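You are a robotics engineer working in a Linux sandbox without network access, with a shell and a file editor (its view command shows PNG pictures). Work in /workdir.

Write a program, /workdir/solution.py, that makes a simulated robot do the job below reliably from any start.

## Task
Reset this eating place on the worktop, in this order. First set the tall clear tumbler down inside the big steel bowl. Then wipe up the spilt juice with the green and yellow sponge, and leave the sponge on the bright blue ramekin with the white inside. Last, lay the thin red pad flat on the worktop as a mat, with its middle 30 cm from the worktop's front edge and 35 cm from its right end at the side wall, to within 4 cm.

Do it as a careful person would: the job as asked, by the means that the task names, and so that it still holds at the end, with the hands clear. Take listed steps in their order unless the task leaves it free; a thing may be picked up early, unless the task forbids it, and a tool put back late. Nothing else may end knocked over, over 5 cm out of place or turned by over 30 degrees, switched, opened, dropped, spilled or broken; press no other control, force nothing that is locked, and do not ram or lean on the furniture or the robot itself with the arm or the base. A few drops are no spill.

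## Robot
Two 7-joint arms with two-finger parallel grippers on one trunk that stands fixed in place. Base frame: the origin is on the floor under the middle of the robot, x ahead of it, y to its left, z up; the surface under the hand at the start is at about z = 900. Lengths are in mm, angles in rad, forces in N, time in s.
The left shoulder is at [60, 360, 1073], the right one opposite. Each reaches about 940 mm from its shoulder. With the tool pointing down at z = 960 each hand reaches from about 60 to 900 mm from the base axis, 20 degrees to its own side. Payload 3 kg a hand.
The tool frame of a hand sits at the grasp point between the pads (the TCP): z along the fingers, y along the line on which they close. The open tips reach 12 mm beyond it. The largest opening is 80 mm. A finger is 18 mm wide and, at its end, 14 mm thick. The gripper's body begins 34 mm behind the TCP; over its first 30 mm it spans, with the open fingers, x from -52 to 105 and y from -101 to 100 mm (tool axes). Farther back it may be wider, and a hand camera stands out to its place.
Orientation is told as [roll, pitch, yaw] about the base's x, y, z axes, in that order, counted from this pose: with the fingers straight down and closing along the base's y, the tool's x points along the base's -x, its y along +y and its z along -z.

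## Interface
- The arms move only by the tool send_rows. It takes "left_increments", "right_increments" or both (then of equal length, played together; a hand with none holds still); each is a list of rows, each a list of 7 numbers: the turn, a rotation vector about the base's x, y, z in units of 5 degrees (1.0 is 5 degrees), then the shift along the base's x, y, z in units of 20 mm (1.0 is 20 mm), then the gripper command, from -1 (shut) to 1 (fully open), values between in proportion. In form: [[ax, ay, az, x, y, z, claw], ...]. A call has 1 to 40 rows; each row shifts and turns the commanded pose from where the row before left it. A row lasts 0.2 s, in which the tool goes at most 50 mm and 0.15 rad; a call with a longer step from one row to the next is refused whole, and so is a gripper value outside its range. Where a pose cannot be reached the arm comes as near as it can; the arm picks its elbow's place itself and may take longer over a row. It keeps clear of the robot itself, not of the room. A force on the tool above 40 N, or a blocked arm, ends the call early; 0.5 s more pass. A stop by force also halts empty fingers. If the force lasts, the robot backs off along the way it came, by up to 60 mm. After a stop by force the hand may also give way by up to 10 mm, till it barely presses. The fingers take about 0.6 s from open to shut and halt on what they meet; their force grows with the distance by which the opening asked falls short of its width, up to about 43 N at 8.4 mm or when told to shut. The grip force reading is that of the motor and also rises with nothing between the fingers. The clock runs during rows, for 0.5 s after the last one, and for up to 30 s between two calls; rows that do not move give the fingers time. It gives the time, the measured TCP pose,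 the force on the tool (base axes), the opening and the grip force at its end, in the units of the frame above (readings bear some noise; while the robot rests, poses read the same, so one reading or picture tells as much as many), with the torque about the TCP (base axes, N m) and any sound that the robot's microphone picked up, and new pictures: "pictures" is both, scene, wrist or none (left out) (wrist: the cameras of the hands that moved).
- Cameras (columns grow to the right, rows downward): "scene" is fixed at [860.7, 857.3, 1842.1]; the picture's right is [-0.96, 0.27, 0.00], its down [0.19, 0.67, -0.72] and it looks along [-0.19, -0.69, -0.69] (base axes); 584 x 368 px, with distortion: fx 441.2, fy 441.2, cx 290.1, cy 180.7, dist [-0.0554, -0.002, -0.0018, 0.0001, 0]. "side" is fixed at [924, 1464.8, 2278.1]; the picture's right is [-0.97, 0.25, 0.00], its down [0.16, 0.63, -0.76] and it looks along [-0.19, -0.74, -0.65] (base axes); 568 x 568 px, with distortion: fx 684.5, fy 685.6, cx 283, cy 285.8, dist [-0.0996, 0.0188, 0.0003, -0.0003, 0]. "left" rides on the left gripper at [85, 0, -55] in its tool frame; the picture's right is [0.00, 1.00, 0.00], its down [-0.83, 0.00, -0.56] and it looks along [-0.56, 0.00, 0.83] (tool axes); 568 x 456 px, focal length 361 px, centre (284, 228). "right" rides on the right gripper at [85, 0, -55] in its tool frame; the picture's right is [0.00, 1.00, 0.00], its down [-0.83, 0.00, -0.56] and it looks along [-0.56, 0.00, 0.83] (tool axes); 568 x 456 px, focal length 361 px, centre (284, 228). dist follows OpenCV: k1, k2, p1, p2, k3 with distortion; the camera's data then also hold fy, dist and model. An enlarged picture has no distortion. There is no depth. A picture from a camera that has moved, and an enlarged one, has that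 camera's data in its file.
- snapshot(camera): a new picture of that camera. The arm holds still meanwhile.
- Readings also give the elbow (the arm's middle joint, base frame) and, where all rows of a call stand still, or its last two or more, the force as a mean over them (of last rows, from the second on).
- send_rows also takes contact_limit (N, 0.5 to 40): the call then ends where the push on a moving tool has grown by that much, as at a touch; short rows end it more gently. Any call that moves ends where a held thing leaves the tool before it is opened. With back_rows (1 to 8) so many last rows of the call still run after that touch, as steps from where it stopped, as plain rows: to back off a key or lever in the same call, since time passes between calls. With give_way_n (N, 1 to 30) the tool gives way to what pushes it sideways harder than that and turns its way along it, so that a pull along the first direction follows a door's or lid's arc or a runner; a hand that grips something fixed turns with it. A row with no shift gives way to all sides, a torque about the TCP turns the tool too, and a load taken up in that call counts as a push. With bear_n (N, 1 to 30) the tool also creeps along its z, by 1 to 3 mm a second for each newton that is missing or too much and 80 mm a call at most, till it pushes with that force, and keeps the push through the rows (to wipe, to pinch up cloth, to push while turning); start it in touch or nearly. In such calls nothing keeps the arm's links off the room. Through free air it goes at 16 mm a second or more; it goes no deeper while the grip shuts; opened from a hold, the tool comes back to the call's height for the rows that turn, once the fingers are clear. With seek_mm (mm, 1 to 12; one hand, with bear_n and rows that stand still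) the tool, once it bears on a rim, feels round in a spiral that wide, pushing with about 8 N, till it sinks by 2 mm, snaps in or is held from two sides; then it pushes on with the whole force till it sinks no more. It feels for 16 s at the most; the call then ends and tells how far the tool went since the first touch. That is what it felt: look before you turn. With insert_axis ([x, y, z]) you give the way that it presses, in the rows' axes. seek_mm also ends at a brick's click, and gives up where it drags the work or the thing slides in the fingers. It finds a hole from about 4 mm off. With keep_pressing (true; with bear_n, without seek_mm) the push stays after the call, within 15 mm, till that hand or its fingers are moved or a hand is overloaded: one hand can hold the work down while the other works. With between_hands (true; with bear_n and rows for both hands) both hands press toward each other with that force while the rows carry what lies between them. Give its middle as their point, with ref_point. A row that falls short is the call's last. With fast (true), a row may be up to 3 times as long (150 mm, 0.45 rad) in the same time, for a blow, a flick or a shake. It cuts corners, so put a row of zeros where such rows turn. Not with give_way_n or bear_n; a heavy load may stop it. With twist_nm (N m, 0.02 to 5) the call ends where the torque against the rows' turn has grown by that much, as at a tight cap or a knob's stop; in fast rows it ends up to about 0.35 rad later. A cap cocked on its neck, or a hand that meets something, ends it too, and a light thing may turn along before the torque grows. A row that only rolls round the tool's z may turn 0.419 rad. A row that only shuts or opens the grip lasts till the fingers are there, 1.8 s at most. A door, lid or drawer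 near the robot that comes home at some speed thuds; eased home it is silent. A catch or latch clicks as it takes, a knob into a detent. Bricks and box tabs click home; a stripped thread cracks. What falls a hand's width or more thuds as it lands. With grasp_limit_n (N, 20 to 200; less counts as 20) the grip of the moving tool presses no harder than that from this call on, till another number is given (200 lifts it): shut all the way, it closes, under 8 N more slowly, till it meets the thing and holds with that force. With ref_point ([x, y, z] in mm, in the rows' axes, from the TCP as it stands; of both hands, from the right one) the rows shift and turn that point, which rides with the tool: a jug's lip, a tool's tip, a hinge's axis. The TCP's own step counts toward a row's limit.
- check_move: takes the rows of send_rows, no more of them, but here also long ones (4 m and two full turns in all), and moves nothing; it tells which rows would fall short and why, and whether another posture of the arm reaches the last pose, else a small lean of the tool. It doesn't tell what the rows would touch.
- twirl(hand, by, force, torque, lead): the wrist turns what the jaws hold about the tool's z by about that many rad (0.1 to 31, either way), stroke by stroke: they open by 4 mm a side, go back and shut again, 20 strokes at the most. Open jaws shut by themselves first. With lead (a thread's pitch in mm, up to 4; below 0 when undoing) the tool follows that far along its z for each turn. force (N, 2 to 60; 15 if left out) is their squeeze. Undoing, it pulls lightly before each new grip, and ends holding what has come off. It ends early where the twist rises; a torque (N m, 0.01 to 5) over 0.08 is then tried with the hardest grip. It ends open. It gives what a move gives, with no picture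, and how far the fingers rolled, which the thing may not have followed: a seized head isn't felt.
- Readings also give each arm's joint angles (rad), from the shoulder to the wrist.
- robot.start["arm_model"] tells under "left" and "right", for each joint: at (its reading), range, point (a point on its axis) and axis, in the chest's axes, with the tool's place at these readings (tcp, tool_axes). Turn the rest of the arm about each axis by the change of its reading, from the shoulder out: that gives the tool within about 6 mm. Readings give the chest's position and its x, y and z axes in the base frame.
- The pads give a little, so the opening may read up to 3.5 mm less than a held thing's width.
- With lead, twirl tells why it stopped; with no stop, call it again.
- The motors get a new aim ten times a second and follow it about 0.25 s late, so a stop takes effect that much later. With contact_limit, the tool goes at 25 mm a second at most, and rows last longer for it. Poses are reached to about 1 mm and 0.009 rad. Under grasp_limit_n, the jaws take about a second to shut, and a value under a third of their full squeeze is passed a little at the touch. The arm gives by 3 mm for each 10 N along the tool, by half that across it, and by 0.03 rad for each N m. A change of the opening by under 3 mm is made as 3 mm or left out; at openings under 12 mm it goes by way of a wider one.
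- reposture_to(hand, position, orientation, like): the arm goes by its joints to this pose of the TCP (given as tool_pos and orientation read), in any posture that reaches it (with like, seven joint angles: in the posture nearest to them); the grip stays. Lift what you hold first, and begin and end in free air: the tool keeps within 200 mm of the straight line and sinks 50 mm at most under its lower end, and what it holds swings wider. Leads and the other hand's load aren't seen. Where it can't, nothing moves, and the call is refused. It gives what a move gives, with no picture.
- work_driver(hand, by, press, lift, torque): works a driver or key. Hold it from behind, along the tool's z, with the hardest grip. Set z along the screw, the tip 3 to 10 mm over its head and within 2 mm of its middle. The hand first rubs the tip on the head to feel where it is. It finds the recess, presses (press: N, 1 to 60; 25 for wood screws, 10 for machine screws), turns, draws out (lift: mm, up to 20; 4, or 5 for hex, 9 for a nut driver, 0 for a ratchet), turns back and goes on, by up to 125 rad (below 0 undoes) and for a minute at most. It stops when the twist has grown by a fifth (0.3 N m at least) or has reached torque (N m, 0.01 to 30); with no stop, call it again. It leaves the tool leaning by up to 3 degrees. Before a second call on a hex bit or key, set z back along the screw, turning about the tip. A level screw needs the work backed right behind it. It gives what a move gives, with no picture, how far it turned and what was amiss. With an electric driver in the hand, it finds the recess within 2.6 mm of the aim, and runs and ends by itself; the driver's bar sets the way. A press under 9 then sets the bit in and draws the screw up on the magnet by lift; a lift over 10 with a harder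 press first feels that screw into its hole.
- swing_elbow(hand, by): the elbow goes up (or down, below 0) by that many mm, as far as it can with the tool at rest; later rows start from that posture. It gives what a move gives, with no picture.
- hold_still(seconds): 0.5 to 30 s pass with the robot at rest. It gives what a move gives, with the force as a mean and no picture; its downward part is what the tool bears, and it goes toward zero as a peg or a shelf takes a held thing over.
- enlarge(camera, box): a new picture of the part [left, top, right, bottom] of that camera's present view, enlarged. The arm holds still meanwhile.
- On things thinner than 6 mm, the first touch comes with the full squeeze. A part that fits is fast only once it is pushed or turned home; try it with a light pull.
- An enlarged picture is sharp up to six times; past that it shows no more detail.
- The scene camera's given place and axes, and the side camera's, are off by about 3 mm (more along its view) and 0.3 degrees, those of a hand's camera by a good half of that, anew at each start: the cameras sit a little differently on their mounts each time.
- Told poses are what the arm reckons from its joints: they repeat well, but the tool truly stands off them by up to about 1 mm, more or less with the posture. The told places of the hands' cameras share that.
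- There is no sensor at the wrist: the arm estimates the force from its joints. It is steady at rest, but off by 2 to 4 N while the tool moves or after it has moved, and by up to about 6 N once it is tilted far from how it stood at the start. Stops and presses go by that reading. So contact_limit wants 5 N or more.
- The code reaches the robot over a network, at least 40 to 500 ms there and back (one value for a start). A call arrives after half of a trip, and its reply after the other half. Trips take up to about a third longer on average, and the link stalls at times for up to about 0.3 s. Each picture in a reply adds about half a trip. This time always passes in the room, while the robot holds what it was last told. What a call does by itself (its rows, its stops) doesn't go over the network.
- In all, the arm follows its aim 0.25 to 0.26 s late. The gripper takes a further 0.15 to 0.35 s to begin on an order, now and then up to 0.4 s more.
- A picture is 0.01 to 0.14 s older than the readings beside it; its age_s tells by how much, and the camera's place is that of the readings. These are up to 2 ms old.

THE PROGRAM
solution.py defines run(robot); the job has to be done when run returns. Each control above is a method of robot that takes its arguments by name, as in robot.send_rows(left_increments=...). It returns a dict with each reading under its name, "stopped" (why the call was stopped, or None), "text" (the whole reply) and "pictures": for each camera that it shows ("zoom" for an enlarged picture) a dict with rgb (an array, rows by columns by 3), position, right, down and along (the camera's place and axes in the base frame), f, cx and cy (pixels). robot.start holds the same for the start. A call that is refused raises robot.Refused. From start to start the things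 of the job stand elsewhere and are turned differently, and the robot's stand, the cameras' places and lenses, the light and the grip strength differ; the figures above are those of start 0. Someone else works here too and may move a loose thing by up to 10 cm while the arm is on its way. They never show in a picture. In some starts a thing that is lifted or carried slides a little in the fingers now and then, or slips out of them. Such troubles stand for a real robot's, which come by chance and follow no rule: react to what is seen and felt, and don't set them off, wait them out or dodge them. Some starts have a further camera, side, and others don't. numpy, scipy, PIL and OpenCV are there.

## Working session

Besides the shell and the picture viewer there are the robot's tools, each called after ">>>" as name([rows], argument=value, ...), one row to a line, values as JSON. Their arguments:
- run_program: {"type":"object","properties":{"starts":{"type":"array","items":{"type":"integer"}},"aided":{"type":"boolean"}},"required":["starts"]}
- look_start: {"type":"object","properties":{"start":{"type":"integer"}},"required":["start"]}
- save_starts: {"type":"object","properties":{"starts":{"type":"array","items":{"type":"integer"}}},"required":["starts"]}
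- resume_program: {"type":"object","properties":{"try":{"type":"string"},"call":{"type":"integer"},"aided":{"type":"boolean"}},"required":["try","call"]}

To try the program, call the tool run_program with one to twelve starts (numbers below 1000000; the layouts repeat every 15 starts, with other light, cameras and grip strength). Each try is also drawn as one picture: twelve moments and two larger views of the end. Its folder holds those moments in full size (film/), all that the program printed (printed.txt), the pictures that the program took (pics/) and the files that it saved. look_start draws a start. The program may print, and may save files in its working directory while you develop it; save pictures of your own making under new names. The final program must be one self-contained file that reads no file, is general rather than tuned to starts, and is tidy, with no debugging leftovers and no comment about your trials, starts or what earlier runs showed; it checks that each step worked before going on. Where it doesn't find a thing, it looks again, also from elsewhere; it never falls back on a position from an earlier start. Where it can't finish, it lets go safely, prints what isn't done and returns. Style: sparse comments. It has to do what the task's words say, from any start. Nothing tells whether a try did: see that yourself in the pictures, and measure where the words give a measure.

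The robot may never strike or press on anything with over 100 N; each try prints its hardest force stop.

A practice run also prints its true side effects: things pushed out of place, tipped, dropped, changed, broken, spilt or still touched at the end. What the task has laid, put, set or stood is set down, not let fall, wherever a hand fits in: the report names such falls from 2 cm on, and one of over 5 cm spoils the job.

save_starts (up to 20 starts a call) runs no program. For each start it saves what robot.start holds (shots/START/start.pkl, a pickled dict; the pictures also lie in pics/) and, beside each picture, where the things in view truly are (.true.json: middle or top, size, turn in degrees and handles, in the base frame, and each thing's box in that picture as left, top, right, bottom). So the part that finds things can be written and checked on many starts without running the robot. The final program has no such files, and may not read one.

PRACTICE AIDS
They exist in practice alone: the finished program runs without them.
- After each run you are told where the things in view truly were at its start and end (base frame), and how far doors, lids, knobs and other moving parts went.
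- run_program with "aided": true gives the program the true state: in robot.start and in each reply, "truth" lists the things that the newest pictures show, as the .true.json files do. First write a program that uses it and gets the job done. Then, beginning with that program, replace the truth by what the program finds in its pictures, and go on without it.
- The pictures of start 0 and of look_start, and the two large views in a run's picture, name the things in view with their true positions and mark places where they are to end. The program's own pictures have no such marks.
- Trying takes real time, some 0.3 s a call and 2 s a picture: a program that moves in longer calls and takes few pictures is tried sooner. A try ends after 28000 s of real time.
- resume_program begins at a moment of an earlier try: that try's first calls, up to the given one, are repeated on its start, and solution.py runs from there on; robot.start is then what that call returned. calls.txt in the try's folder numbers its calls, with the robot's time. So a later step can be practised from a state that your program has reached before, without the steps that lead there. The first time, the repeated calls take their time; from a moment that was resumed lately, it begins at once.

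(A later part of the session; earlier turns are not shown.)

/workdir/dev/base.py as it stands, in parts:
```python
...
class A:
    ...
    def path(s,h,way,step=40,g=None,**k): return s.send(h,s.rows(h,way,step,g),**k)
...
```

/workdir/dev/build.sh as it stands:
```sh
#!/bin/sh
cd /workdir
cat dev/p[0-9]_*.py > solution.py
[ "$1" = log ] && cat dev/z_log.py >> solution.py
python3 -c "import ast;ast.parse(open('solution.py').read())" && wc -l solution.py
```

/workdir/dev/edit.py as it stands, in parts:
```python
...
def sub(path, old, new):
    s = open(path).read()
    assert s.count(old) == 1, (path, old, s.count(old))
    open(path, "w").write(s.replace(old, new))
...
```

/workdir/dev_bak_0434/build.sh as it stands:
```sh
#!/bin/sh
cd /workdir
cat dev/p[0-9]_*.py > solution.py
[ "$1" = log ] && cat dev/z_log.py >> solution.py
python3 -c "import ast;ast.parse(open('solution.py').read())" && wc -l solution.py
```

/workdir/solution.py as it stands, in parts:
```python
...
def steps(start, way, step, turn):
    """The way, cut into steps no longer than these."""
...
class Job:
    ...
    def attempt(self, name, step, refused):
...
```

```bash
cd /workdir && sed -n 331,700p dev/p3_job.py; cat dev/z_log.py; cat dev/summ.py
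```

```text
                extra = max(0, 12 - gap) + effort + abs(hold.lean) / 8 + abs(start[5] - self.arm.pose[5]) / 60
                options.append(Option(cost + extra, [hover, shifted(start, [0, 0, 50]), start, end], opening, hold))
        return self.must_choose(options, ignore=[name])

    def drag(self, name, aims):
        """Presses the fingertips on a slab and slides it along the worktop to the best of these (cost, place) aims."""
        option = self.approach(name, lambda slab: self.drag_plan(name, slab, aims))
        _, over, start, end = option.poses
        self.arm.opening = option.opening
        self.arm.move(over, step=25)
        stopped_over = self.lower(start, 6)
        if -5 < stopped_over < 4:
            level = [0, 0, min(stopped_over, 0) - 1 - option.hold.size[2] / 8]
            self.arm.move(shifted(start, level), shifted(end, level), step=5, contact_limit=20)
            self.known[name] = option.hold.slab(end)
        self.arm.move(shifted(self.arm.pose, [0, 0, 25]), step=10)
        self.arm.opening = OPEN

    def survey(self):
        self.left_arm.move(LEFT_PARK)
        self.seek("worktop")
        self.look("tumbler", "spill")
        self.travel(SURVEY[1])
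        self.look()
        for name in ("bowl", "ramekin", "sponge", "pad", "spill", "tumbler"):
            if name not in self.known:
                self.seek(name)

    def tumbler_grasp(self, place):
        grasps = lying_grasps if isinstance(place, Slab) else standing_grasps
        return self.must_choose(grasps(place), ignore=["tumbler"])

    def bowl_descent(self, xy):
        options = []
        for turn in (0, -20, 15, -40):
            rest = self.held.pose(xy, TOP + BOWL_FLOOR, bearing(xy - SHOULDER[:2]) + 180 + turn)
            options.append(Option(abs(turn), [shifted(rest, [0, 0, BOWL[-1, 1] + 28]), rest], OPEN))
        return self.must_choose(options, ignore=["tumbler", "bowl"])

    def free_tumbler(self):
        """Takes a tumbler that lies on its side by its foot and slides it to where the arm reaches it easily."""
        xy = self.known["tumbler"].xy
        shifts = product((60, 120, 180), bearing(SHOULDER[:2] - xy) + np.arange(-60, 61, 30))
        places = [xy + distance * unit(angle) for distance, angle in shifts]
        aims = [(abs(length(place - SHOULDER[:2]) - 660) / 5, place) for place in places]
        option = self.approach("tumbler", lambda slab: self.drag_plan("tumbler", slab, aims))
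        _, over, start, end = option.poses
        self.arm.move(over, step=25)
        if self.lower(start, 0) < 8:
            self.arm.grip(0, grasp_limit_n=30)
            self.arm.feel(shifted(end, [0, 0, 2]), 15)
            self.known["tumbler"] = option.hold.slab(self.arm.pose)
        self.release()

    def take_tumbler(self):
        for _ in range(3):
            place = self.seek("tumbler")
            if not isinstance(place, Slab) or self.choose(lying_grasps(place), ignore=["tumbler"]):
                break
            self.free_tumbler()
        option = self.approach("tumbler", self.tumbler_grasp)
        place, (hover, grasp) = self.known["tumbler"], option.poses[-2:]
        lying = isinstance(place, Slab)
        self.arm.move(hover, backed(grasp, 45), step=15)
        if self.arm.feel(grasp, 7) and length(self.arm.pose[:3] - grasp[:3]) > (12 if lying else 4):
            raise Setback("the fingers met something")
        if not lying and "tumbler" in self.look("tumbler") and moved(place, self.known["tumbler"], 12):
            self.arm.move(hover, step=15)
            raise Setback("the tumbler has been moved")
        self.arm.grip(0, grasp_limit_n=30)
        if self.arm.width < 63:
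            self.release()
            raise Setback("the fingers did not close on the tumbler's rim")
        self.lift(option.hold)

    def set_in_bowl(self):
        hover, rest = self.approach("bowl", self.bowl_descent).poses
        self.known.pop("tumbler", None)
        self.arm.move(hover, shifted(rest, [0, 0, 45]), step=20)
        self.confirm("bowl", find_bowl)
        if self.lower(rest, 8) > 20:
            raise Setback("the tumbler stopped short of the bowl's floor")
        self.release()

    def stands_in_bowl(self):
        bowl = self.known["bowl"]
        holding = tumbler_hold(35).pose(bowl, TOP + BOWL_FLOOR, bearing(bowl - SHOULDER[:2]) + 180)
        self.travel(drawn_in(backed(holding, 70)))
        self.look()
        return glass_ring(self.latest, self.known["bowl"]) > 0.042

    def move_tumbler(self):
        for _ in range(3):
            if not self.held and "tumbler" in self.known:
                self.take_tumbler()
            if isinstance(self.known.get("tumbler"), Slab):
                self.set_aside()
                self.seek("spill")
        if self.held:
            self.set_in_bowl()
        if not self.stands_in_bowl():
            self.travel(SURVEY[0])
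            if "tumbler" not in self.look("tumbler"):
                print("The tumbler was let go over the bowl, but is not seen to stand in it.")
            elif length(middle_of(self.known["tumbler"]) - self.known["bowl"]) > BOWL[-1, 0]:
                raise Setback("the tumbler is not in the bowl")

    def shortfall(self, hold):
        """By how much the arm is too short to lay a sponge, so held, on the middle of the ramekin."""
        xy = self.known["ramekin"]
        yaws = bearing(xy - SHOULDER[:2]) + np.arange(-90, 181, 30)
        return max(0, min(stretch(hold.pose(xy, RIM + 30, yaw)) for yaw in yaws) - REACH + 3)

    def sponge_grasps(self, sponge, for_ramekin):
        options = []
        for offset, lean in product((0, 12, -12, 24, 33), (0, 15, -15, 30, 45, 55)):
            if (offset > 20 or lean > 40) and not for_ramekin:
                continue
            hold = Hold(SPONGE, offset, TIPS_OVER_FOOT + tip_depth(lean), lean)
            cost = abs(offset) / 3 + abs(lean) / 4 + min(5 * self.shortfall(hold), 100 if for_ramekin else 8)
            for flip, skew in product((0, 180), (0, 7, -7, 14, -14)):
                hold = hold._replace(skew=skew)
                grasp = hold.pose(sponge.xy, sponge.foot, sponge.yaw + flip)
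                extra = abs(skew) / 2 + abs(grasp[5] - self.arm.pose[5]) / 60
                options.append(Option(cost + extra, [shifted(grasp, [0, 0, 80]), grasp], OPEN, hold))
        return options

    def free_sponge(self):
        """Slides the sponge away from whatever keeps the hand from it."""
        sponge = self.known["sponge"]
        aims = []
        for distance, angle in product((40, 70, 100), range(0, 360, 30)):
            aim = sponge.xy + distance * unit(angle)
            grasp = Hold(SPONGE, 0, TIPS_OVER_FOOT + tip_depth(0), 0).pose(aim, TOP, sponge.yaw)
            aims.append((distance / 20 - min(self.gap(in_room(grasp, hand_body()), ignore=["sponge"]), 30), aim))
        self.drag("sponge", sorted(aims, key=lambda aim: aim[0])[:12])

    def take_sponge(self, for_ramekin):
        grasps = partial(self.sponge_grasps, for_ramekin=for_ramekin)
        self.arm.opening = OPEN
        for _ in range(3):
            if self.choose(grasps(self.seek("sponge")), ignore=["sponge"]):
                break
            self.free_sponge()
        option = self.approach("sponge", lambda sponge: self.must_choose(grasps(sponge), ignore=["sponge"]))
        if self.lower(option.poses[1], 0) > 4:
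            raise Setback("the fingers met something")
        self.arm.grip(SPONGE_OPENING)
        self.lift(option.hold)

    def juice_left(self):
        """The wet points at and round the spill."""
        spill = self.known["spill"]
        for pose in self.viewpoints("spill"):
            self.travel(pose)
            self.look()
            if self.latest.sees(at_height(spill, TOP)).all():
                places, wet = wet_map(self.latest, spill.min(0) - 30, spill.max(0) + 30)
                return places[wet]
        raise Setback("the spill is not to be seen")

    def wipe(self, wet):
        options = []
        for yaw in range(0, 360, 15):
            poses = [self.held.pose(xy, TOP, yaw) for xy in lanes(wet, yaw)]
            cost = len(poses) + abs(poses[0][5] - self.arm.pose[5]) / 30
            options.append(Option(cost, [shifted(poses[0], [0, 0, 60]), *poses], SPONGE_OPENING))
        hover, first, *rest = self.must_choose(options, ignore=["sponge"]).poses
        self.travel(hover)
        level = [0, 0, max(self.lower(first, 6) - 5, 4 - TIPS_OVER_FOOT)]
        self.arm.move(*(shifted(pose, level) for pose in (first, *rest)), step=12)
        self.known["sponge"] = self.held.slab(rest[-1])
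        self.lift(self.held)

    def wipe_juice(self):
        if not self.held:
            self.take_sponge(for_ramekin=False)
        for wipes in range(5):
            wet = self.juice_left()
            if len(wet) <= FEW_DROPS * max(wipes, 1) ** 2:
                return
            self.wipe(wet)
        self.set_aside()
        raise Setback("some juice remains")

    def ramekin_descents(self, xy, least_room=-np.inf):
        options, sight = [], self.held.sight()
        for yaw, (aside, angle) in product(range(0, 360, 10), [(0, 0), *product((5, 10), range(0, 360, 45))]):
            rest = self.held.pose(xy + aside * unit(angle), RIM, yaw)
            room = gap_to_slab(at_height(self.clutter, CLUTTER_TOP), self.held.slab(rest))
            if room > least_room:
                hover = sighting(rest, at_height(xy, RIM), 250 * sight)
                cost = aside ** 2 / 6 + 2 * max(0, 18 - room) + abs(rest[5] - self.arm.pose[5]) / 60
                options.append(Option(cost, [drawn_in(hover), drawn_in(shifted(rest, [0, 0, 35])), rest], OPEN))
        return options

    def park_sponge(self):
        ramekin, both = self.seek("ramekin"), ["sponge", "ramekin"]
        if self.held and not self.choose(self.ramekin_descents(ramekin, least_room=4), both):
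            self.set_aside()
        if not self.held:
            self.take_sponge(for_ramekin=True)
        _, over, rest = self.approach("ramekin", lambda xy: self.must_choose(self.ramekin_descents(xy), both)).poses
        self.arm.move(over, step=20)
        stopped_over = self.lower(rest, 14)
        self.confirm("ramekin", find_ramekin)
        if stopped_over < -12:
            raise Setback("the ramekin is not under the sponge")
        self.arm.move(shifted(rest, [0, 0, max(stopped_over, 2)]))
        self.known["sponge"] = self.held.slab(rest)
        self.release()
        sponge = self.seek("sponge")
        if sponge.foot == TOP or length(sponge.xy - self.known["ramekin"]) > 22:
            raise Setback("the sponge does not lie squarely on the ramekin")

    def lay_pad(self):
        goal = self.known["worktop"].place(MAT_FROM_FRONT, MAT_FROM_WALL)
        asides = [(0, 0), *product((12, 24, 100), range(0, 360, 45))]
        aims = [(distance, goal + distance * unit(angle)) for distance, angle in asides]
        for drags in range(5):
            if length(goal - self.seek("pad").xy) <= (14 if drags < 3 else 30):
                return
            self.drag("pad", aims)
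        raise Setback("the pad is not at its place")

    def recover(self):
        self.had_setback = True
        if self.held and not self.still_held():
            self.held = None
            self.arm.grip(OPEN)
        self.arm.move(drawn_in(shifted(self.arm.pose, [0, 0, max(0, CRUISE - self.arm.pose[2])])), step=20)
        if not self.held:
            self.arm.opening = OPEN
            self.travel(SURVEY[0])

    def attempt(self, name, step, refused):
        for tries in range(6):
            try:
                if tries:
                    self.recover()
                step()
                return True
            except (Setback, refused) as trouble:
                print(f"{name}: {trouble}")
        return False

    def withdraw(self):
        if self.held:
            self.recover()
        if self.held:
            self.set_aside()
        self.arm.opening = OPEN
        self.travel(SURVEY[0])


def run(robot):
    job = Job(robot)
    steps = {"find the things": job.survey,
             "set the tumbler in the bowl": job.move_tumbler,
             "wipe up the juice": job.wipe_juice,
             "leave the sponge on the ramekin": job.park_sponge,
             "lay the pad in its place": job.lay_pad}
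    undone = list(dropwhile(lambda name: job.attempt(name, steps[name], robot.Refused), steps))
    if not job.attempt("take the hand clear", job.withdraw, robot.Refused):
        undone.append("take the hand clear")
    print("Not done: " + "; ".join(undone) if undone else "All done.")


# ---- development logging
import pickle, time as _time
np.set_printoptions(suppress=True, precision=1, linewidth=220)
NAMES = {"tumbler": "cut glass tumbler", "bowl": "steel mixing bowl", "ramekin": "ramekin", "sponge": "sponge", "pad": "scouring pad"}
LOG = open("log.txt", "w", buffering=1)
def log(*a): print(*a, file=LOG)
class Spy:
    def __init__(self, robot):
        self.robot, self.start, self.Refused = robot, robot.start, robot.Refused
        self.truth, self.n, self.k, self.t, self.elbow = {}, 0, 0, 0, 0
        self.take(robot.start)
    def take(self, r):
        self.t = r.get("t", self.t)
        if "right_elbow" in r: self.elbow = min(self.elbow, r["right_elbow"][1])
        for t in r.get("truth") or []:
            old = self.truth.get(t["name"])
            if old and t["name"] != "egg" and "centre" in t and length(np.array(t["centre"]) - old["centre"]) > 3:
                log("      truth moved", t["name"], old["centre"], "->", t["centre"], "tilt", t.get("tilt"))
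            self.truth[t["name"]] = t
        return r
    def send_rows(self, **k):
        self.n += 1
        side = "left" if "left_increments" in k else "right"
        r = self.robot.send_rows(**k)
        opts = {a: b for a, b in k.items() if a not in ("pictures", side + "_increments")}
        log(f"{self.n:3d} t={r['t']} {side[0]} rows {len(k[side + '_increments'])}", opts, r[side + "_tool_pos"], np.degrees(r[side + "_orientation"]).round(), "F", r[side + "_force"], "w", r[side + "_gripper_width"], "gf", r[side + "_finger_force"], "el", r[side + "_elbow"], "q3", r[side + "_joint angles"][2], (r["stopped"] or "")[:110], r.get("sound", ""))
        return self.take(r)
    def check_move(self, **k):
        self.n += 1
        r = self.robot.check_move(**k)
        log(f"{self.n:3d} check", len(list(k.values())[0]), r["text"][:200].replace("\n", " "))
        return r
    def hold_still(self, **k):
        self.n += 1
        r = self.robot.hold_still(**k)
        log(f"{self.n:3d} still F", r["right_force"], "M", r["right_moment"], "w", r["right_gripper_width"], "gf", r["right_finger_force"])
        return self.take(r)
    def reposture_to(self, **k):
        self.n += 1
        try: r = self.robot.reposture_to(**k)
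        except self.Refused as e: log(f"{self.n:3d} REFUSED reposture", e); raise
        log(f"{self.n:3d} t={r['t']} repo", k["hand"], r[k["hand"] + "_tool_pos"], "el", r[k["hand"] + "_elbow"], "q3", r[k["hand"] + "_joint angles"][2], r["stopped"] or "")
        return self.take(r)
    def snapshot(self, camera):
        self.n += 1
        r = self.take(self.robot.snapshot(camera=camera))
        self.picture = r["pictures"][camera]
        if camera == "scene":
            name = f"v{self.k:02d}s"; cv2.imwrite(name + ".png", self.picture["rgb"][..., ::-1])
            pickle.dump(dict({a: b for a, b in self.picture.items() if a != "rgb"}, truth=dict(self.truth), pose={"right": np.zeros(6)}), open(name + ".pkl", "wb"))
        return r
_view = Arm.view
def _spy_view(self, load=None):
    v = _view(self, load); s = self.robot; s.k += 1
    name = f"v{s.k:02d}" + ("l" if self.side == "left" else "")
    cv2.imwrite(name + ".png", s.picture["rgb"][..., ::-1])
    pickle.dump(dict({a: b for a, b in s.picture.items() if a != "rgb"}, truth=dict(s.truth), pose={self.side: self.pose}, width=self.width, white=self.white, load=load), open(name + ".pkl", "wb"))
    log(f"{s.n:3d} picture", name)
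    return v
Arm.view = _spy_view
_look = Job.look
def _spy_look(self, *also):
    t0 = _time.process_time(); found = _look(self, *also); T = self.arm.robot.truth; out = []
    for n in found:
        xy = None if n == "worktop" else middle_of(self.known[n])
        out.append(n + (f"(yaw {self.known[n].yaw})" if n == "tumbler" and isinstance(self.known[n], Slab) else "") + (str(xy - T[NAMES[n]]["centre"][:2]) if n in NAMES and NAMES[n] in T else "@" + str(xy if xy is not None else self.known[n].offsets)))
    log("      look", also, " ".join(out), f"{_time.process_time() - t0:.1f}s")
    return found
Job.look = _spy_look
_choose = Job.choose
def _spy_choose(self, options, ignore=()):
    options = list(options); t0 = _time.process_time(); o = _choose(self, options, ignore)
    log("      choose", len(options), o and (round(o.cost, 1), o.poses[-1], o.opening, o.hold and o.hold[1:], "gap", round(self.clearance(o, ignore), 1)), f"{_time.process_time() - t0:.1f}s")
    return o
Job.choose = _spy_choose
_left = Job.juice_left
def _spy_left(self):
    w = _left(self); log("      juice", len(w), w.mean(0) if len(w) else ""); return w
Job.juice_left = _spy_left
_stands = glass_ring
def glass_ring(view, bowl):
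    s = _stands(view, bowl); log("      stands in", s); return s
_lean = held_lean
def held_lean(view, pose):
    l = _lean(view, pose); log("      held lean", l, "hand", round(-pose[3:5] @ unit(pose[5]))); return l
_confirm = Job.confirm
def _spy_confirm(self, name, find):
    def f(view):
        xy, s = (fit_bowl if name == "bowl" else fit_ramekin)(view); log("      confirm", name, None if xy is None else xy - self.known[name], round(s, 2)); return find(view)
    return _confirm(self, name, f)
Job.confirm = _spy_confirm
_attempt = Job.attempt
def _spy_attempt(self, name, step, refused):
    def logged():
        log("==", name)
        try: step()
        except (Setback, refused) as e: log("!!", e); raise
    return _attempt(self, name, logged, refused)
Job.attempt = _spy_attempt
_run = run
def run(robot):
    spy = Spy(robot); _run(spy); log("elbow min y", spy.elbow)
import sys,glob,re
for d in sorted(glob.glob(f'/workdir/runs/{sys.argv[1]}_start*'),key=lambda d:int(d.split('start')[-1])):
    L=open(d+'/log.txt').read().splitlines()
    ev=[l.strip()[:150] for l in L if l.startswith('!!') or 'REFUSED' in l or 'fall short' in l]
    moved=[]
    for l in L:
        m=re.search(r'truth moved (ramekin|steel mixing bowl|yellow egg separator|clean floral bowl|oil bottle|salt pot|lemon juice jug) (.*)',l)
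        if m: moved.append(m.group(1)+m.group(2))
    juice=[l.split()[1] for l in L if l.strip().startswith('juice')]
    ring=[round(float(l.split()[-1]),3) for l in L if 'stands in' in l]
    drags=sum("'contact_limit': 20" in l for l in L)
    print(d.split('/')[-1],L[-1],'juice',juice,'ring',ring,'dragcalls',drags,'pics',sum(' picture ' in l for l in L))
    for e in ev+moved: print('     ',e)
```

```bash
cd /workdir && cat dev/edit.py && python3 - <<'E'
import sys; sys.path.insert(0,'dev')
from edit import *
sub(J, '''    steps = {"find the things": job.survey,
             "set the tumbler in the bowl": job.move_tumbler,
             "wipe up the juice": job.wipe_juice,
             "leave the sponge on the ramekin": job.park_sponge,
             "lay the pad in its place": job.lay_pad}
    undone = list(dropwhile(lambda name: job.attempt(name, steps[name], robot.Refused), steps))
''', '''    parts = {"find the things": job.survey,
             "set the tumbler in the bowl": job.move_tumbler,
             "wipe up the juice": job.wipe_juice,
             "leave the sponge on the ramekin": job.park_sponge,
             "lay the pad in its place": job.lay_pad}
    undone = list(dropwhile(lambda name: job.attempt(name, parts[name], robot.Refused), parts))
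''')
E
sh dev/build.sh && python3 - <<'E'
import ast,re,collections
src=open('/workdir/solution.py').read()
t=ast.parse(src)
words=collections.Counter(re.findall(r'[A-Za-z_]\w*',src))
defs=[]
for n in ast.walk(t):
    if isinstance(n,(ast.FunctionDef,ast.ClassDef)): defs.append(n.name)
    elif isinstance(n,(ast.Import,ast.ImportFrom)): defs+= [a.asname or a.name for a in n.names]
for n in t.body:
    if isinstance(n,ast.Assign):
        for x in ast.walk(n.targets[0]):
            if isinstance(x,ast.Name): defs.append(x.id)
print('once only:',[d for d in defs if words[d]<2])
# unused locals/args
for f in ast.walk(t):
    if isinstance(f,ast.FunctionDef):
        st={x.id for x in ast.walk(f) if isinstance(x,ast.Name) and isinstance(x.ctx,ast.Store)}|{a.arg for a in f.args.args}
        ld={x.id for x in ast.walk(f) if isinstance(x,ast.Name) and isinstance(x.ctx,ast.Load)}
        u=st-ld-{'_','self'}
        if u: print(f.name,u)
attrs=collections.Counter(x.attr for x in ast.walk(t) if isinstance(x,ast.Attribute) and isinstance(x.ctx,ast.Load))
print('attrs unread',{x.attr for x in ast.walk(t) if isinstance(x,ast.Attribute) and isinstance(x.ctx,ast.Store)}-set(attrs))
E
grep -n "open(\|truth\|pickle\|imwrite" solution.py; cp solution.py dev/solution_v037.py
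```

```text
H, S, A, J, Z = ("/workdir/dev/"+n for n in ("p0_head.py", "p1_see.py", "p2_arm.py", "p3_job.py", "z_log.py"))
def sub(path, old, new):
    s = open(path).read()
    assert s.count(old) == 1, (path, old, s.count(old))
    open(path, "w").write(s.replace(old, new))
def between(path, a, b, new):
    s = open(path).read()
    i = s.index(a); j = s.index(b, i)
    open(path, "w").write(s[:i] + new + s[j:])
1184 solution.py
once only: ['run']
attrs unread set()
```

>>> run_program(starts=[212,213,214,215,216,217,218,219,220,221,222,223])

```text
start 212: the program ran to its end; ended at 211 s after 118 calls; force stops 0; side effects: none; picture: runs/037_start212/film.png
truly, at the start (base frame, mm): cut glass tumbler middle [898.0, -296.0, 959.0], turned -146.0 degrees; steel mixing bowl middle [541.0, 168.0, 953.0], turned 94.0 degrees; sponge middle [534.0, -37.0, 916.0]; ramekin middle [750.0, 20.0, 923.0], turned -90.0 degrees; scouring pad middle [714.0, -360.0, 905.0], turned -113.0 degrees; right end of the worktop top [1015.0, -320.0, 900.0], turned -90.0 degrees
truly, at the end (base frame, mm): cut glass tumbler middle [539.0, 165.0, 962.0], turned -103.0 degrees; steel mixing bowl middle [541.0, 168.0, 953.0], turned 94.0 degrees; sponge middle [750.0, 16.0, 962.0]; ramekin middle [750.0, 20.0, 923.0], turned -90.0 degrees; scouring pad middle [752.0, -197.0, 905.0], turned -113.0 degrees; right end of the worktop top [1015.0, -320.0, 900.0], turned -90.0 degrees
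truly, parts that move: dial turns from 0 (shut) to 355 (open) degrees: 0 at the start, 0 to 0 on the way, 0 at the end; kitchen scale tare button slides from 0 (shut) to 2 (open) mm: -0 at the start, -0 to -0 on the way, -0 at the end
All done.

start 213: the program ran to its end; ended at 202 s after 122 calls; force stops 0; side effects: none; picture: runs/037_start213/film.png
truly, at the start (base frame, mm): cut glass tumbler middle [764.0, -226.0, 959.0], turned -38.0 degrees; steel mixing bowl middle [504.0, 157.0, 953.0], turned -179.0 degrees; sponge middle [461.0, -49.0, 916.0]; ramekin middle [733.0, -39.0, 923.0], turned -170.0 degrees; scouring pad middle [606.0, -412.0, 905.0], turned -128.0 degrees; right end of the worktop top [965.0, -320.0, 900.0], turned -90.0 degrees; oil bottle cap middle [820.0, 285.0, 1113.0], turned -80.0 degrees; yellow egg separator middle [720.0, 138.0, 944.0], turned -115.0 degrees; clean floral bowl middle [730.0, 160.0, 928.0], turned -90.0 degrees; salt pot middle [700.0, 285.0, 920.0], turned -90.0 degrees; oil bottle middle [820.0, 285.0, 1009.0], turned -80.0 degrees
truly, at the end (base frame, mm): cut glass tumbler middle [502.0, 154.0, 962.0], turned 0.0 degrees; steel mixing bowl middle [504.0, 157.0, 953.0], turned -179.0 degrees; sponge middle [734.0, -36.0, 962.0]; ramekin middle [733.0, -39.0, 923.0], turned -170.0 degrees; scouring pad middle [688.0, -206.0, 905.0], turned -127.0 degrees; right end of the worktop top [965.0, -320.0, 900.0], turned -90.0 degrees
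truly, parts that move: dial turns from 0 (shut) to 355 (open) degrees: 0 at the start, 0 to 0 on the way, 0 at the end; kitchen scale tare button slides from 0 (shut) to 2 (open) mm: -0 at the start, -0 to -0 on the way, -0 at the end
All done.

start 214: the program ran to its end; ended at 198 s after 119 calls; force stops 0; side effects: none; picture: runs/037_start214/film.png
truly, at the start (base frame, mm): cut glass tumbler middle [881.0, -288.0, 959.0], turned 40.0 degrees; steel mixing bowl middle [580.0, 170.0, 953.0], turned -90.0 degrees; sponge middle [548.0, -54.0, 916.0]; ramekin middle [750.0, 20.0, 923.0], turned -90.0 degrees; scouring pad middle [548.0, -359.0, 905.0], turned 143.0 degrees; right end of the worktop top [1015.0, -320.0, 900.0], turned -90.0 degrees; oil bottle cap middle [870.0, 285.0, 1113.0], turned -80.0 degrees; yellow egg separator middle [770.0, 138.0, 944.0], turned -115.0 degrees; clean floral bowl middle [780.0, 160.0, 928.0], turned -90.0 degrees
truly, at the end (base frame, mm): cut glass tumbler middle [580.0, 167.0, 962.0], turned 81.0 degrees; steel mixing bowl middle [580.0, 170.0, 953.0], turned -90.0 degrees; sponge middle [751.0, 15.0, 962.0]; ramekin middle [750.0, 20.0, 923.0], turned -90.0 degrees; scouring pad middle [748.0, -195.0, 905.0], turned 144.0 degrees; right end of the worktop top [1015.0, -320.0, 900.0], turned -90.0 degrees
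truly, parts that move: dial turns from 0 (shut) to 355 (open) degrees: 0 at the start, 0 to 0 on the way, 0 at the end; kitchen scale tare button slides from 0 (shut) to 2 (open) mm: -0 at the start, -0 to -0 on the way, -0 at the end
All done.

start 215: the program ran to its end; ended at 199 s after 126 calls; force stops 0; side effects: none; picture: runs/037_start215/film.png
truly, at the start (base frame, mm): cut glass tumbler middle [733.0, -303.0, 959.0], turned -119.0 degrees; steel mixing bowl middle [530.0, 120.0, 953.0], turned -90.0 degrees; sponge middle [588.0, -81.0, 916.0]; ramekin middle [717.0, -77.0, 923.0], turned 18.0 degrees; scouring pad middle [507.0, -387.0, 905.0], turned -12.0 degrees; right end of the worktop top [965.0, -370.0, 900.0], turned -90.0 degrees; oil bottle cap middle [820.0, 235.0, 1113.0], turned -80.0 degrees; yellow egg separator middle [720.0, 88.0, 944.0], turned -115.0 degrees; clean floral bowl middle [730.0, 110.0, 928.0], turned -90.0 degrees; salt pot middle [700.0, 235.0, 920.0], turned -90.0 degrees; oil bottle middle [820.0, 235.0, 1009.0], turned -80.0 degrees; lemon juice jug middle [715.0, 345.0, 940.0], turned 110.0 degrees; kitchen scale tare button middle [884.0, 85.0, 919.0], slid to -0.0 (shut 0.0, open 2.0)
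truly, at the end (base frame, mm): cut glass tumbler middle [528.0, 118.0, 962.0], turned -81.0 degrees; steel mixing bowl middle [530.0, 120.0, 953.0], turned -90.0 degrees; sponge middle [717.0, -77.0, 962.0]; ramekin middle [717.0, -77.0, 923.0], turned 18.0 degrees; scouring pad middle [699.0, -242.0, 905.0], turned -12.0 degrees; right end of the worktop top [965.0, -370.0, 900.0], turned -90.0 degrees
truly, parts that move: kitchen scale tare button slides from 0 (shut) to 2 (open) mm: -0 at the start, -0 to -0 on the way, -0 at the end; dial turns from 0 (shut) to 355 (open) degrees: 0 at the start, 0 to 0 on the way, 0 at the end
All done.

start 216: the program ran to its end; ended at 285 s after 148 calls; force stops 0; side effects: none; picture: runs/037_start216/film.png
truly, at the start (base frame, mm): cut glass tumbler middle [705.0, -389.0, 959.0], turned -168.0 degrees; steel mixing bowl middle [530.0, 120.0, 953.0], turned -90.0 degrees; sponge middle [603.0, -92.0, 916.0]; ramekin middle [766.0, -111.0, 923.0], turned -170.0 degrees; scouring pad middle [536.0, -400.0, 905.0], turned -2.0 degrees; right end of the worktop top [965.0, -370.0, 900.0], turned -90.0 degrees; yellow egg separator middle [720.0, 88.0, 944.0], turned -115.0 degrees; oil bottle cap middle [820.0, 235.0, 1113.0], turned -80.0 degrees; clean floral bowl middle [730.0, 110.0, 928.0], turned -90.0 degrees; salt pot middle [700.0, 235.0, 920.0], turned -90.0 degrees
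truly, at the end (base frame, mm): cut glass tumbler middle [530.0, 123.0, 962.0], turned -112.0 degrees; steel mixing bowl middle [530.0, 120.0, 953.0], turned -90.0 degrees; sponge middle [768.0, -111.0, 962.0]; ramekin middle [766.0, -111.0, 923.0], turned -170.0 degrees; scouring pad middle [695.0, -247.0, 905.0], turned -1.0 degrees; right end of the worktop top [965.0, -370.0, 900.0], turned -90.0 degrees
truly, parts that move: dial turns from 0 (shut) to 355 (open) degrees: 0 at the start, 0 to 0 on the way, 0 at the end; kitchen scale tare button slides from 0 (shut) to 2 (open) mm: -0 at the start, -0 to -0 on the way, -0 at the end
set the tumbler in the bowl: stopped in row 4 (right hand): the held thing left the tool; the commanded pose is now the measured one
All done.

start 217: the program ran to its end; ended at 240 s after 143 calls; force stops 0; side effects: none; picture: runs/037_start217/film.png
truly, at the start (base frame, mm): cut glass tumbler middle [826.0, -238.0, 959.0], turned 76.0 degrees; steel mixing bowl middle [580.0, 170.0, 953.0], turned -90.0 degrees; sponge middle [541.0, -8.0, 916.0]; ramekin middle [849.0, -34.0, 923.0], turned -88.0 degrees; scouring pad middle [520.0, -264.0, 905.0], turned 66.0 degrees; right end of the worktop top [1015.0, -320.0, 900.0], turned -90.0 degrees
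truly, at the end (base frame, mm): cut glass tumbler middle [575.0, 167.0, 962.0], turned 113.0 degrees; steel mixing bowl middle [580.0, 170.0, 953.0], turned -90.0 degrees; sponge middle [852.0, -32.0, 962.0]; ramekin middle [849.0, -34.0, 923.0], turned -88.0 degrees; scouring pad middle [745.0, -198.0, 905.0], turned 66.0 degrees; right end of the worktop top [1015.0, -320.0, 900.0], turned -90.0 degrees
truly, parts that move: dial turns from 0 (shut) to 355 (open) degrees: 0 at the start, 0 to 0 on the way, 0 at the end; kitchen scale tare button slides from 0 (shut) to 2 (open) mm: -0 at the start, -0 to -0 on the way, -0 at the end
All done.

start 218: the program ran to its end; ended at 259 s after 143 calls; force stops 0; side effects: none; picture: runs/037_start218/film.png
truly, at the start (base frame, mm): cut glass tumbler middle [811.0, -203.0, 959.0], turned -128.0 degrees; steel mixing bowl middle [530.0, 170.0, 953.0], turned -90.0 degrees; sponge middle [535.0, 6.0, 916.0]; ramekin middle [700.0, 20.0, 923.0], turned -90.0 degrees; scouring pad middle [484.0, -248.0, 905.0], turned 3.0 degrees; right end of the worktop top [965.0, -320.0, 900.0], turned -90.0 degrees; oil bottle cap middle [820.0, 285.0, 1113.0], turned -80.0 degrees; yellow egg separator middle [720.0, 138.0, 944.0], turned -115.0 degrees; clean floral bowl middle [730.0, 160.0, 928.0], turned -90.0 degrees; oil bottle middle [820.0, 285.0, 1009.0], turned -80.0 degrees; salt pot middle [700.0, 285.0, 920.0], turned -90.0 degrees
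truly, at the end (base frame, mm): cut glass tumbler middle [530.0, 168.0, 962.0], turned -91.0 degrees; steel mixing bowl middle [530.0, 170.0, 953.0], turned -90.0 degrees; sponge middle [700.0, 16.0, 962.0]; ramekin middle [700.0, 20.0, 923.0], turned -90.0 degrees; scouring pad middle [699.0, -197.0, 905.0], turned 1.0 degrees; right end of the worktop top [965.0, -320.0, 900.0], turned -90.0 degrees
truly, parts that move: dial turns from 0 (shut) to 355 (open) degrees: 0 at the start, 0 to 0 on the way, 0 at the end; kitchen scale tare button slides from 0 (shut) to 2 (open) mm: -0 at the start, -0 to -0 on the way, -0 at the end
All done.

start 219: the program ran to its end; ended at 222 s after 122 calls; force stops 0; side effects: none; picture: runs/037_start219/film.png
truly, at the start (base frame, mm): cut glass tumbler middle [803.0, -354.0, 959.0], turned 80.0 degrees; steel mixing bowl middle [503.0, 247.0, 953.0], turned 164.0 degrees; sponge middle [455.0, -89.0, 916.0]; ramekin middle [700.0, -30.0, 923.0], turned -90.0 degrees; scouring pad middle [467.0, -474.0, 905.0], turned -49.0 degrees; right end of the worktop top [965.0, -370.0, 900.0], turned -90.0 degrees; oil bottle cap middle [820.0, 235.0, 1113.0], turned -80.0 degrees; yellow egg separator middle [720.0, 88.0, 944.0], turned -115.0 degrees; clean floral bowl middle [730.0, 110.0, 928.0], turned -90.0 degrees
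truly, at the end (base frame, mm): cut glass tumbler middle [501.0, 247.0, 962.0], turned 134.0 degrees; steel mixing bowl middle [503.0, 247.0, 953.0], turned 164.0 degrees; sponge middle [700.0, -32.0, 962.0]; ramekin middle [700.0, -30.0, 923.0], turned -90.0 degrees; scouring pad middle [699.0, -247.0, 905.0], turned -50.0 degrees; right end of the worktop top [965.0, -370.0, 900.0], turned -90.0 degrees
truly, parts that move: dial turns from 0 (shut) to 355 (open) degrees: 0 at the start, 0 to 0 on the way, 0 at the end; kitchen scale tare button slides from 0 (shut) to 2 (open) mm: -0 at the start, -0 to -0 on the way, -0 at the end
All done.

start 220: the program ran to its end; ended at 203 s after 123 calls; force stops 0; side effects: none; picture: runs/037_start220/film.png
truly, at the start (base frame, mm): cut glass tumbler middle [778.0, -183.0, 959.0], turned -123.0 degrees; steel mixing bowl middle [562.0, 175.0, 953.0], turned -90.0 degrees; sponge middle [571.0, -15.0, 916.0]; ramekin middle [750.0, 20.0, 923.0], turned -90.0 degrees; scouring pad middle [555.0, -437.0, 905.0], turned -32.0 degrees; right end of the worktop top [1015.0, -320.0, 900.0], turned -90.0 degrees
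truly, at the end (base frame, mm): cut glass tumbler middle [562.0, 174.0, 962.0], turned -84.0 degrees; steel mixing bowl middle [562.0, 175.0, 953.0], turned -90.0 degrees; sponge middle [751.0, 15.0, 962.0]; ramekin middle [750.0, 20.0, 923.0], turned -90.0 degrees; scouring pad middle [746.0, -204.0, 905.0], turned -31.0 degrees; right end of the worktop top [1015.0, -320.0, 900.0], turned -90.0 degrees
truly, parts that move: dial turns from 0 (shut) to 355 (open) degrees: 0 at the start, 0 to 0 on the way, 0 at the end; kitchen scale tare button slides from 0 (shut) to 2 (open) mm: -0 at the start, -0 to -0 on the way, -0 at the end
All done.

start 221: the program ran to its end; ended at 206 s after 121 calls; force stops 0; side effects: none; picture: runs/037_start221/film.png
truly, at the start (base frame, mm): cut glass tumbler middle [889.0, -309.0, 959.0], turned -7.0 degrees; steel mixing bowl middle [615.0, 205.0, 953.0], turned 83.0 degrees; sponge middle [553.0, -23.0, 916.0]; ramekin middle [801.0, -28.0, 923.0], turned -127.0 degrees; scouring pad middle [641.0, -410.0, 905.0], turned -43.0 degrees; right end of the worktop top [1065.0, -320.0, 900.0], turned -90.0 degrees
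truly, at the end (base frame, mm): cut glass tumbler middle [613.0, 206.0, 962.0], turned 40.0 degrees; steel mixing bowl middle [615.0, 205.0, 953.0], turned 83.0 degrees; sponge middle [801.0, -24.0, 962.0]; ramekin middle [801.0, -28.0, 923.0], turned -127.0 degrees; scouring pad middle [798.0, -194.0, 905.0], turned -44.0 degrees; right end of the worktop top [1065.0, -320.0, 900.0], turned -90.0 degrees
truly, parts that move: dial turns from 0 (shut) to 355 (open) degrees: 0 at the start, 0 to 0 on the way, 0 at the end; kitchen scale tare button slides from 0 (shut) to 2 (open) mm: -0 at the start, -0 to -0 on the way, -0 at the end
All done.

start 222: the program ran to its end; ended at 229 s after 121 calls; force stops 0; side effects: none; picture: runs/037_start222/film.png
truly, at the start (base frame, mm): cut glass tumbler middle [796.0, -183.0, 959.0], turned 41.0 degrees; steel mixing bowl middle [492.0, 163.0, 953.0], turned 10.0 degrees; sponge middle [497.0, -56.0, 916.0]; ramekin middle [700.0, 20.0, 923.0], turned -90.0 degrees; scouring pad middle [512.0, -352.0, 905.0], turned -26.0 degrees; right end of the worktop top [965.0, -320.0, 900.0], turned -90.0 degrees; oil bottle cap middle [820.0, 285.0, 1113.0], turned -80.0 degrees
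truly, at the end (base frame, mm): cut glass tumbler middle [492.0, 161.0, 962.0], turned 77.0 degrees; steel mixing bowl middle [492.0, 163.0, 953.0], turned 10.0 degrees; sponge middle [700.0, 15.0, 962.0]; ramekin middle [700.0, 20.0, 923.0], turned -90.0 degrees; scouring pad middle [698.0, -195.0, 905.0], turned -27.0 degrees; right end of the worktop top [965.0, -320.0, 900.0], turned -90.0 degrees
truly, parts that move: dial turns from 0 (shut) to 355 (open) degrees: 0 at the start, 0 to 0 on the way, 0 at the end; kitchen scale tare button slides from 0 (shut) to 2 (open) mm: -0 at the start, -0 to -0 on the way, -0 at the end
All done.

start 223: the program ran to its end; ended at 236 s after 144 calls; force stops 0; side effects: none; picture: runs/037_start223/film.png
truly, at the start (base frame, mm): cut glass tumbler middle [871.0, -304.0, 959.0], turned 154.0 degrees; steel mixing bowl middle [593.0, 193.0, 953.0], turned -8.0 degrees; sponge middle [590.0, -37.0, 916.0]; ramekin middle [925.0, -25.0, 923.0], turned 177.0 degrees; scouring pad middle [601.0, -296.0, 905.0], turned -3.0 degrees; right end of the worktop top [1065.0, -320.0, 900.0], turned -90.0 degrees
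truly, at the end (base frame, mm): cut glass tumbler middle [592.0, 193.0, 962.0], turned -161.0 degrees; steel mixing bowl middle [593.0, 193.0, 953.0], turned -8.0 degrees; sponge middle [924.0, -24.0, 962.0]; ramekin middle [925.0, -25.0, 923.0], turned 177.0 degrees; scouring pad middle [793.0, -194.0, 905.0], turned -3.0 degrees; right end of the worktop top [1065.0, -320.0, 900.0], turned -90.0 degrees
truly, parts that move: dial turns from 0 (shut) to 355 (open) degrees: 0 at the start, 0 to 0 on the way, 0 at the end; kitchen scale tare button slides from 0 (shut) to 2 (open) mm: -0 at the start, -0 to -0 on the way, -0 at the end
All done.
```

View /workdir/runs/037_start216/film.png

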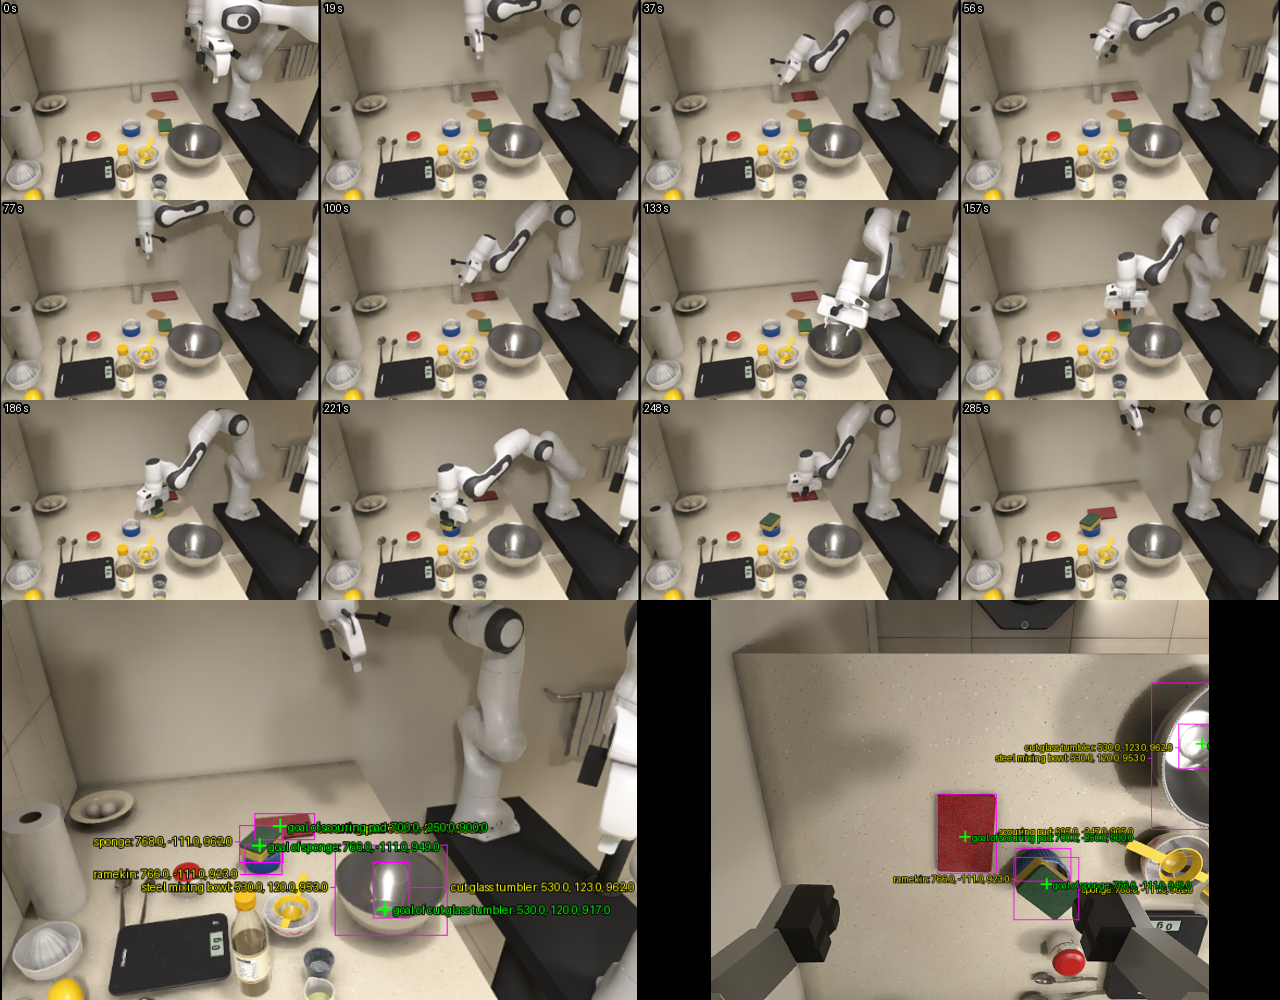

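```bash
cd /workdir/runs/037_start216 && ls . pics film && sed -n 1,75p calls.txt | cut -c1-220
```

```text
.:
calls.txt
film
film.png
pics
printed.txt
solution.py

film:
00_0s.png
01_19s.png
02_37s.png
03_56s.png
04_77s.png
05_100s.png
06_133s.png
07_157s.png
08_186s.png
09_221s.png
10_248s.png
11_285s.png

pics:
000_left.json
000_left.png
000_right.json
000_right.png
000_scene.json
000_scene.png
000_side.json
000_side.png
007_right.json
007_right.png
008_right.json
008_right.png
012_right.json
012_right.png
016_right.json
016_right.png
025_right.json
025_right.png
029_right.json
029_right.png
049_right.json
049_right.png
057_right.json
057_right.png
062_right.json
062_right.png
074_right.json
074_right.png
077_left.json
077_left.png
078_scene.json
078_scene.png
085_right.json
085_right.png
088_right.json
088_right.png
097_right.json
097_right.png
107_right.json
107_right.png
125_right.json
125_right.png
127_right.json
127_right.png
132_right.json
132_right.png
136_right.json
136_right.png
141_left.json
141_left.png
142_scene.json
142_scene.png
147_right.json
147_right.png
152_right.json
152_right.png
156_right.json
156_right.png
166_right.json
166_right.png
169_right.json
169_right.png
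177_right.json
177_right.png
1 2.5 s send_rows
2 4.0 s reposture_to
3 5.0 s send_rows
4 6.1 s reposture_to
5 8.6 s send_rows
6 8.8 s snapshot
7 9.8 s snapshot
8 14.2 s send_rows
9 15.6 s reposture_to
10 15.9 s snapshot
11 19.2 s send_rows
12 20.9 s send_rows
13 21.1 s snapshot
14 22.9 s check_move
15 25.4 s send_rows
16 28.0 s send_rows
17 30.5 s send_rows
18 31.9 s reposture_to
19 34.0 s send_rows
20 34.2 s snapshot
21 36.8 s send_rows
22 39.9 s send_rows
23 40.1 s snapshot
24 43.5 s send_rows
25 44.8 s hold_still
26 46.3 s send_rows
27 47.5 s hold_still
28 47.7 s check_move
29 49.1 s send_rows
30 50.3 s hold_still
31 51.8 s send_rows
32 52.9 s send_rows
33 55.5 s send_rows
34 58.2 s send_rows
35 60.7 s send_rows
36 63.2 s send_rows
37 65.8 s send_rows
38 66.0 s snapshot
39 76.9 s check_move
40 79.4 s send_rows
41 81.9 s send_rows
42 84.5 s send_rows
43 86.7 s send_rows
44 87.0 s snapshot
45 99.5 s send_rows
46 102.6 s send_rows
47 102.8 s snapshot
48 115.8 s send_rows
49 117.0 s hold_still
50 118.5 s send_rows
51 119.8 s hold_still
52 120.0 s check_move
53 122.5 s send_rows
54 125.1 s send_rows
55 127.6 s send_rows
56 128.9 s reposture_to
57 129.1 s snapshot
58 132.0 s send_rows
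59 132.2 s snapshot
60 132.6 s snapshot
61 135.3 s send_rows
62 137.8 s send_rows
63 139.0 s send_rows
64 140.7 s send_rows
65 141.6 s send_rows
66 141.8 s snapshot
67 145.4 s send_rows
68 147.3 s send_rows
69 147.6 s snapshot
70 148.9 s check_move
71 149.1 s check_move
72 151.7 s send_rows
73 153.2 s reposture_to
74 155.7 s send_rows
75 157.2 s send_rows
```

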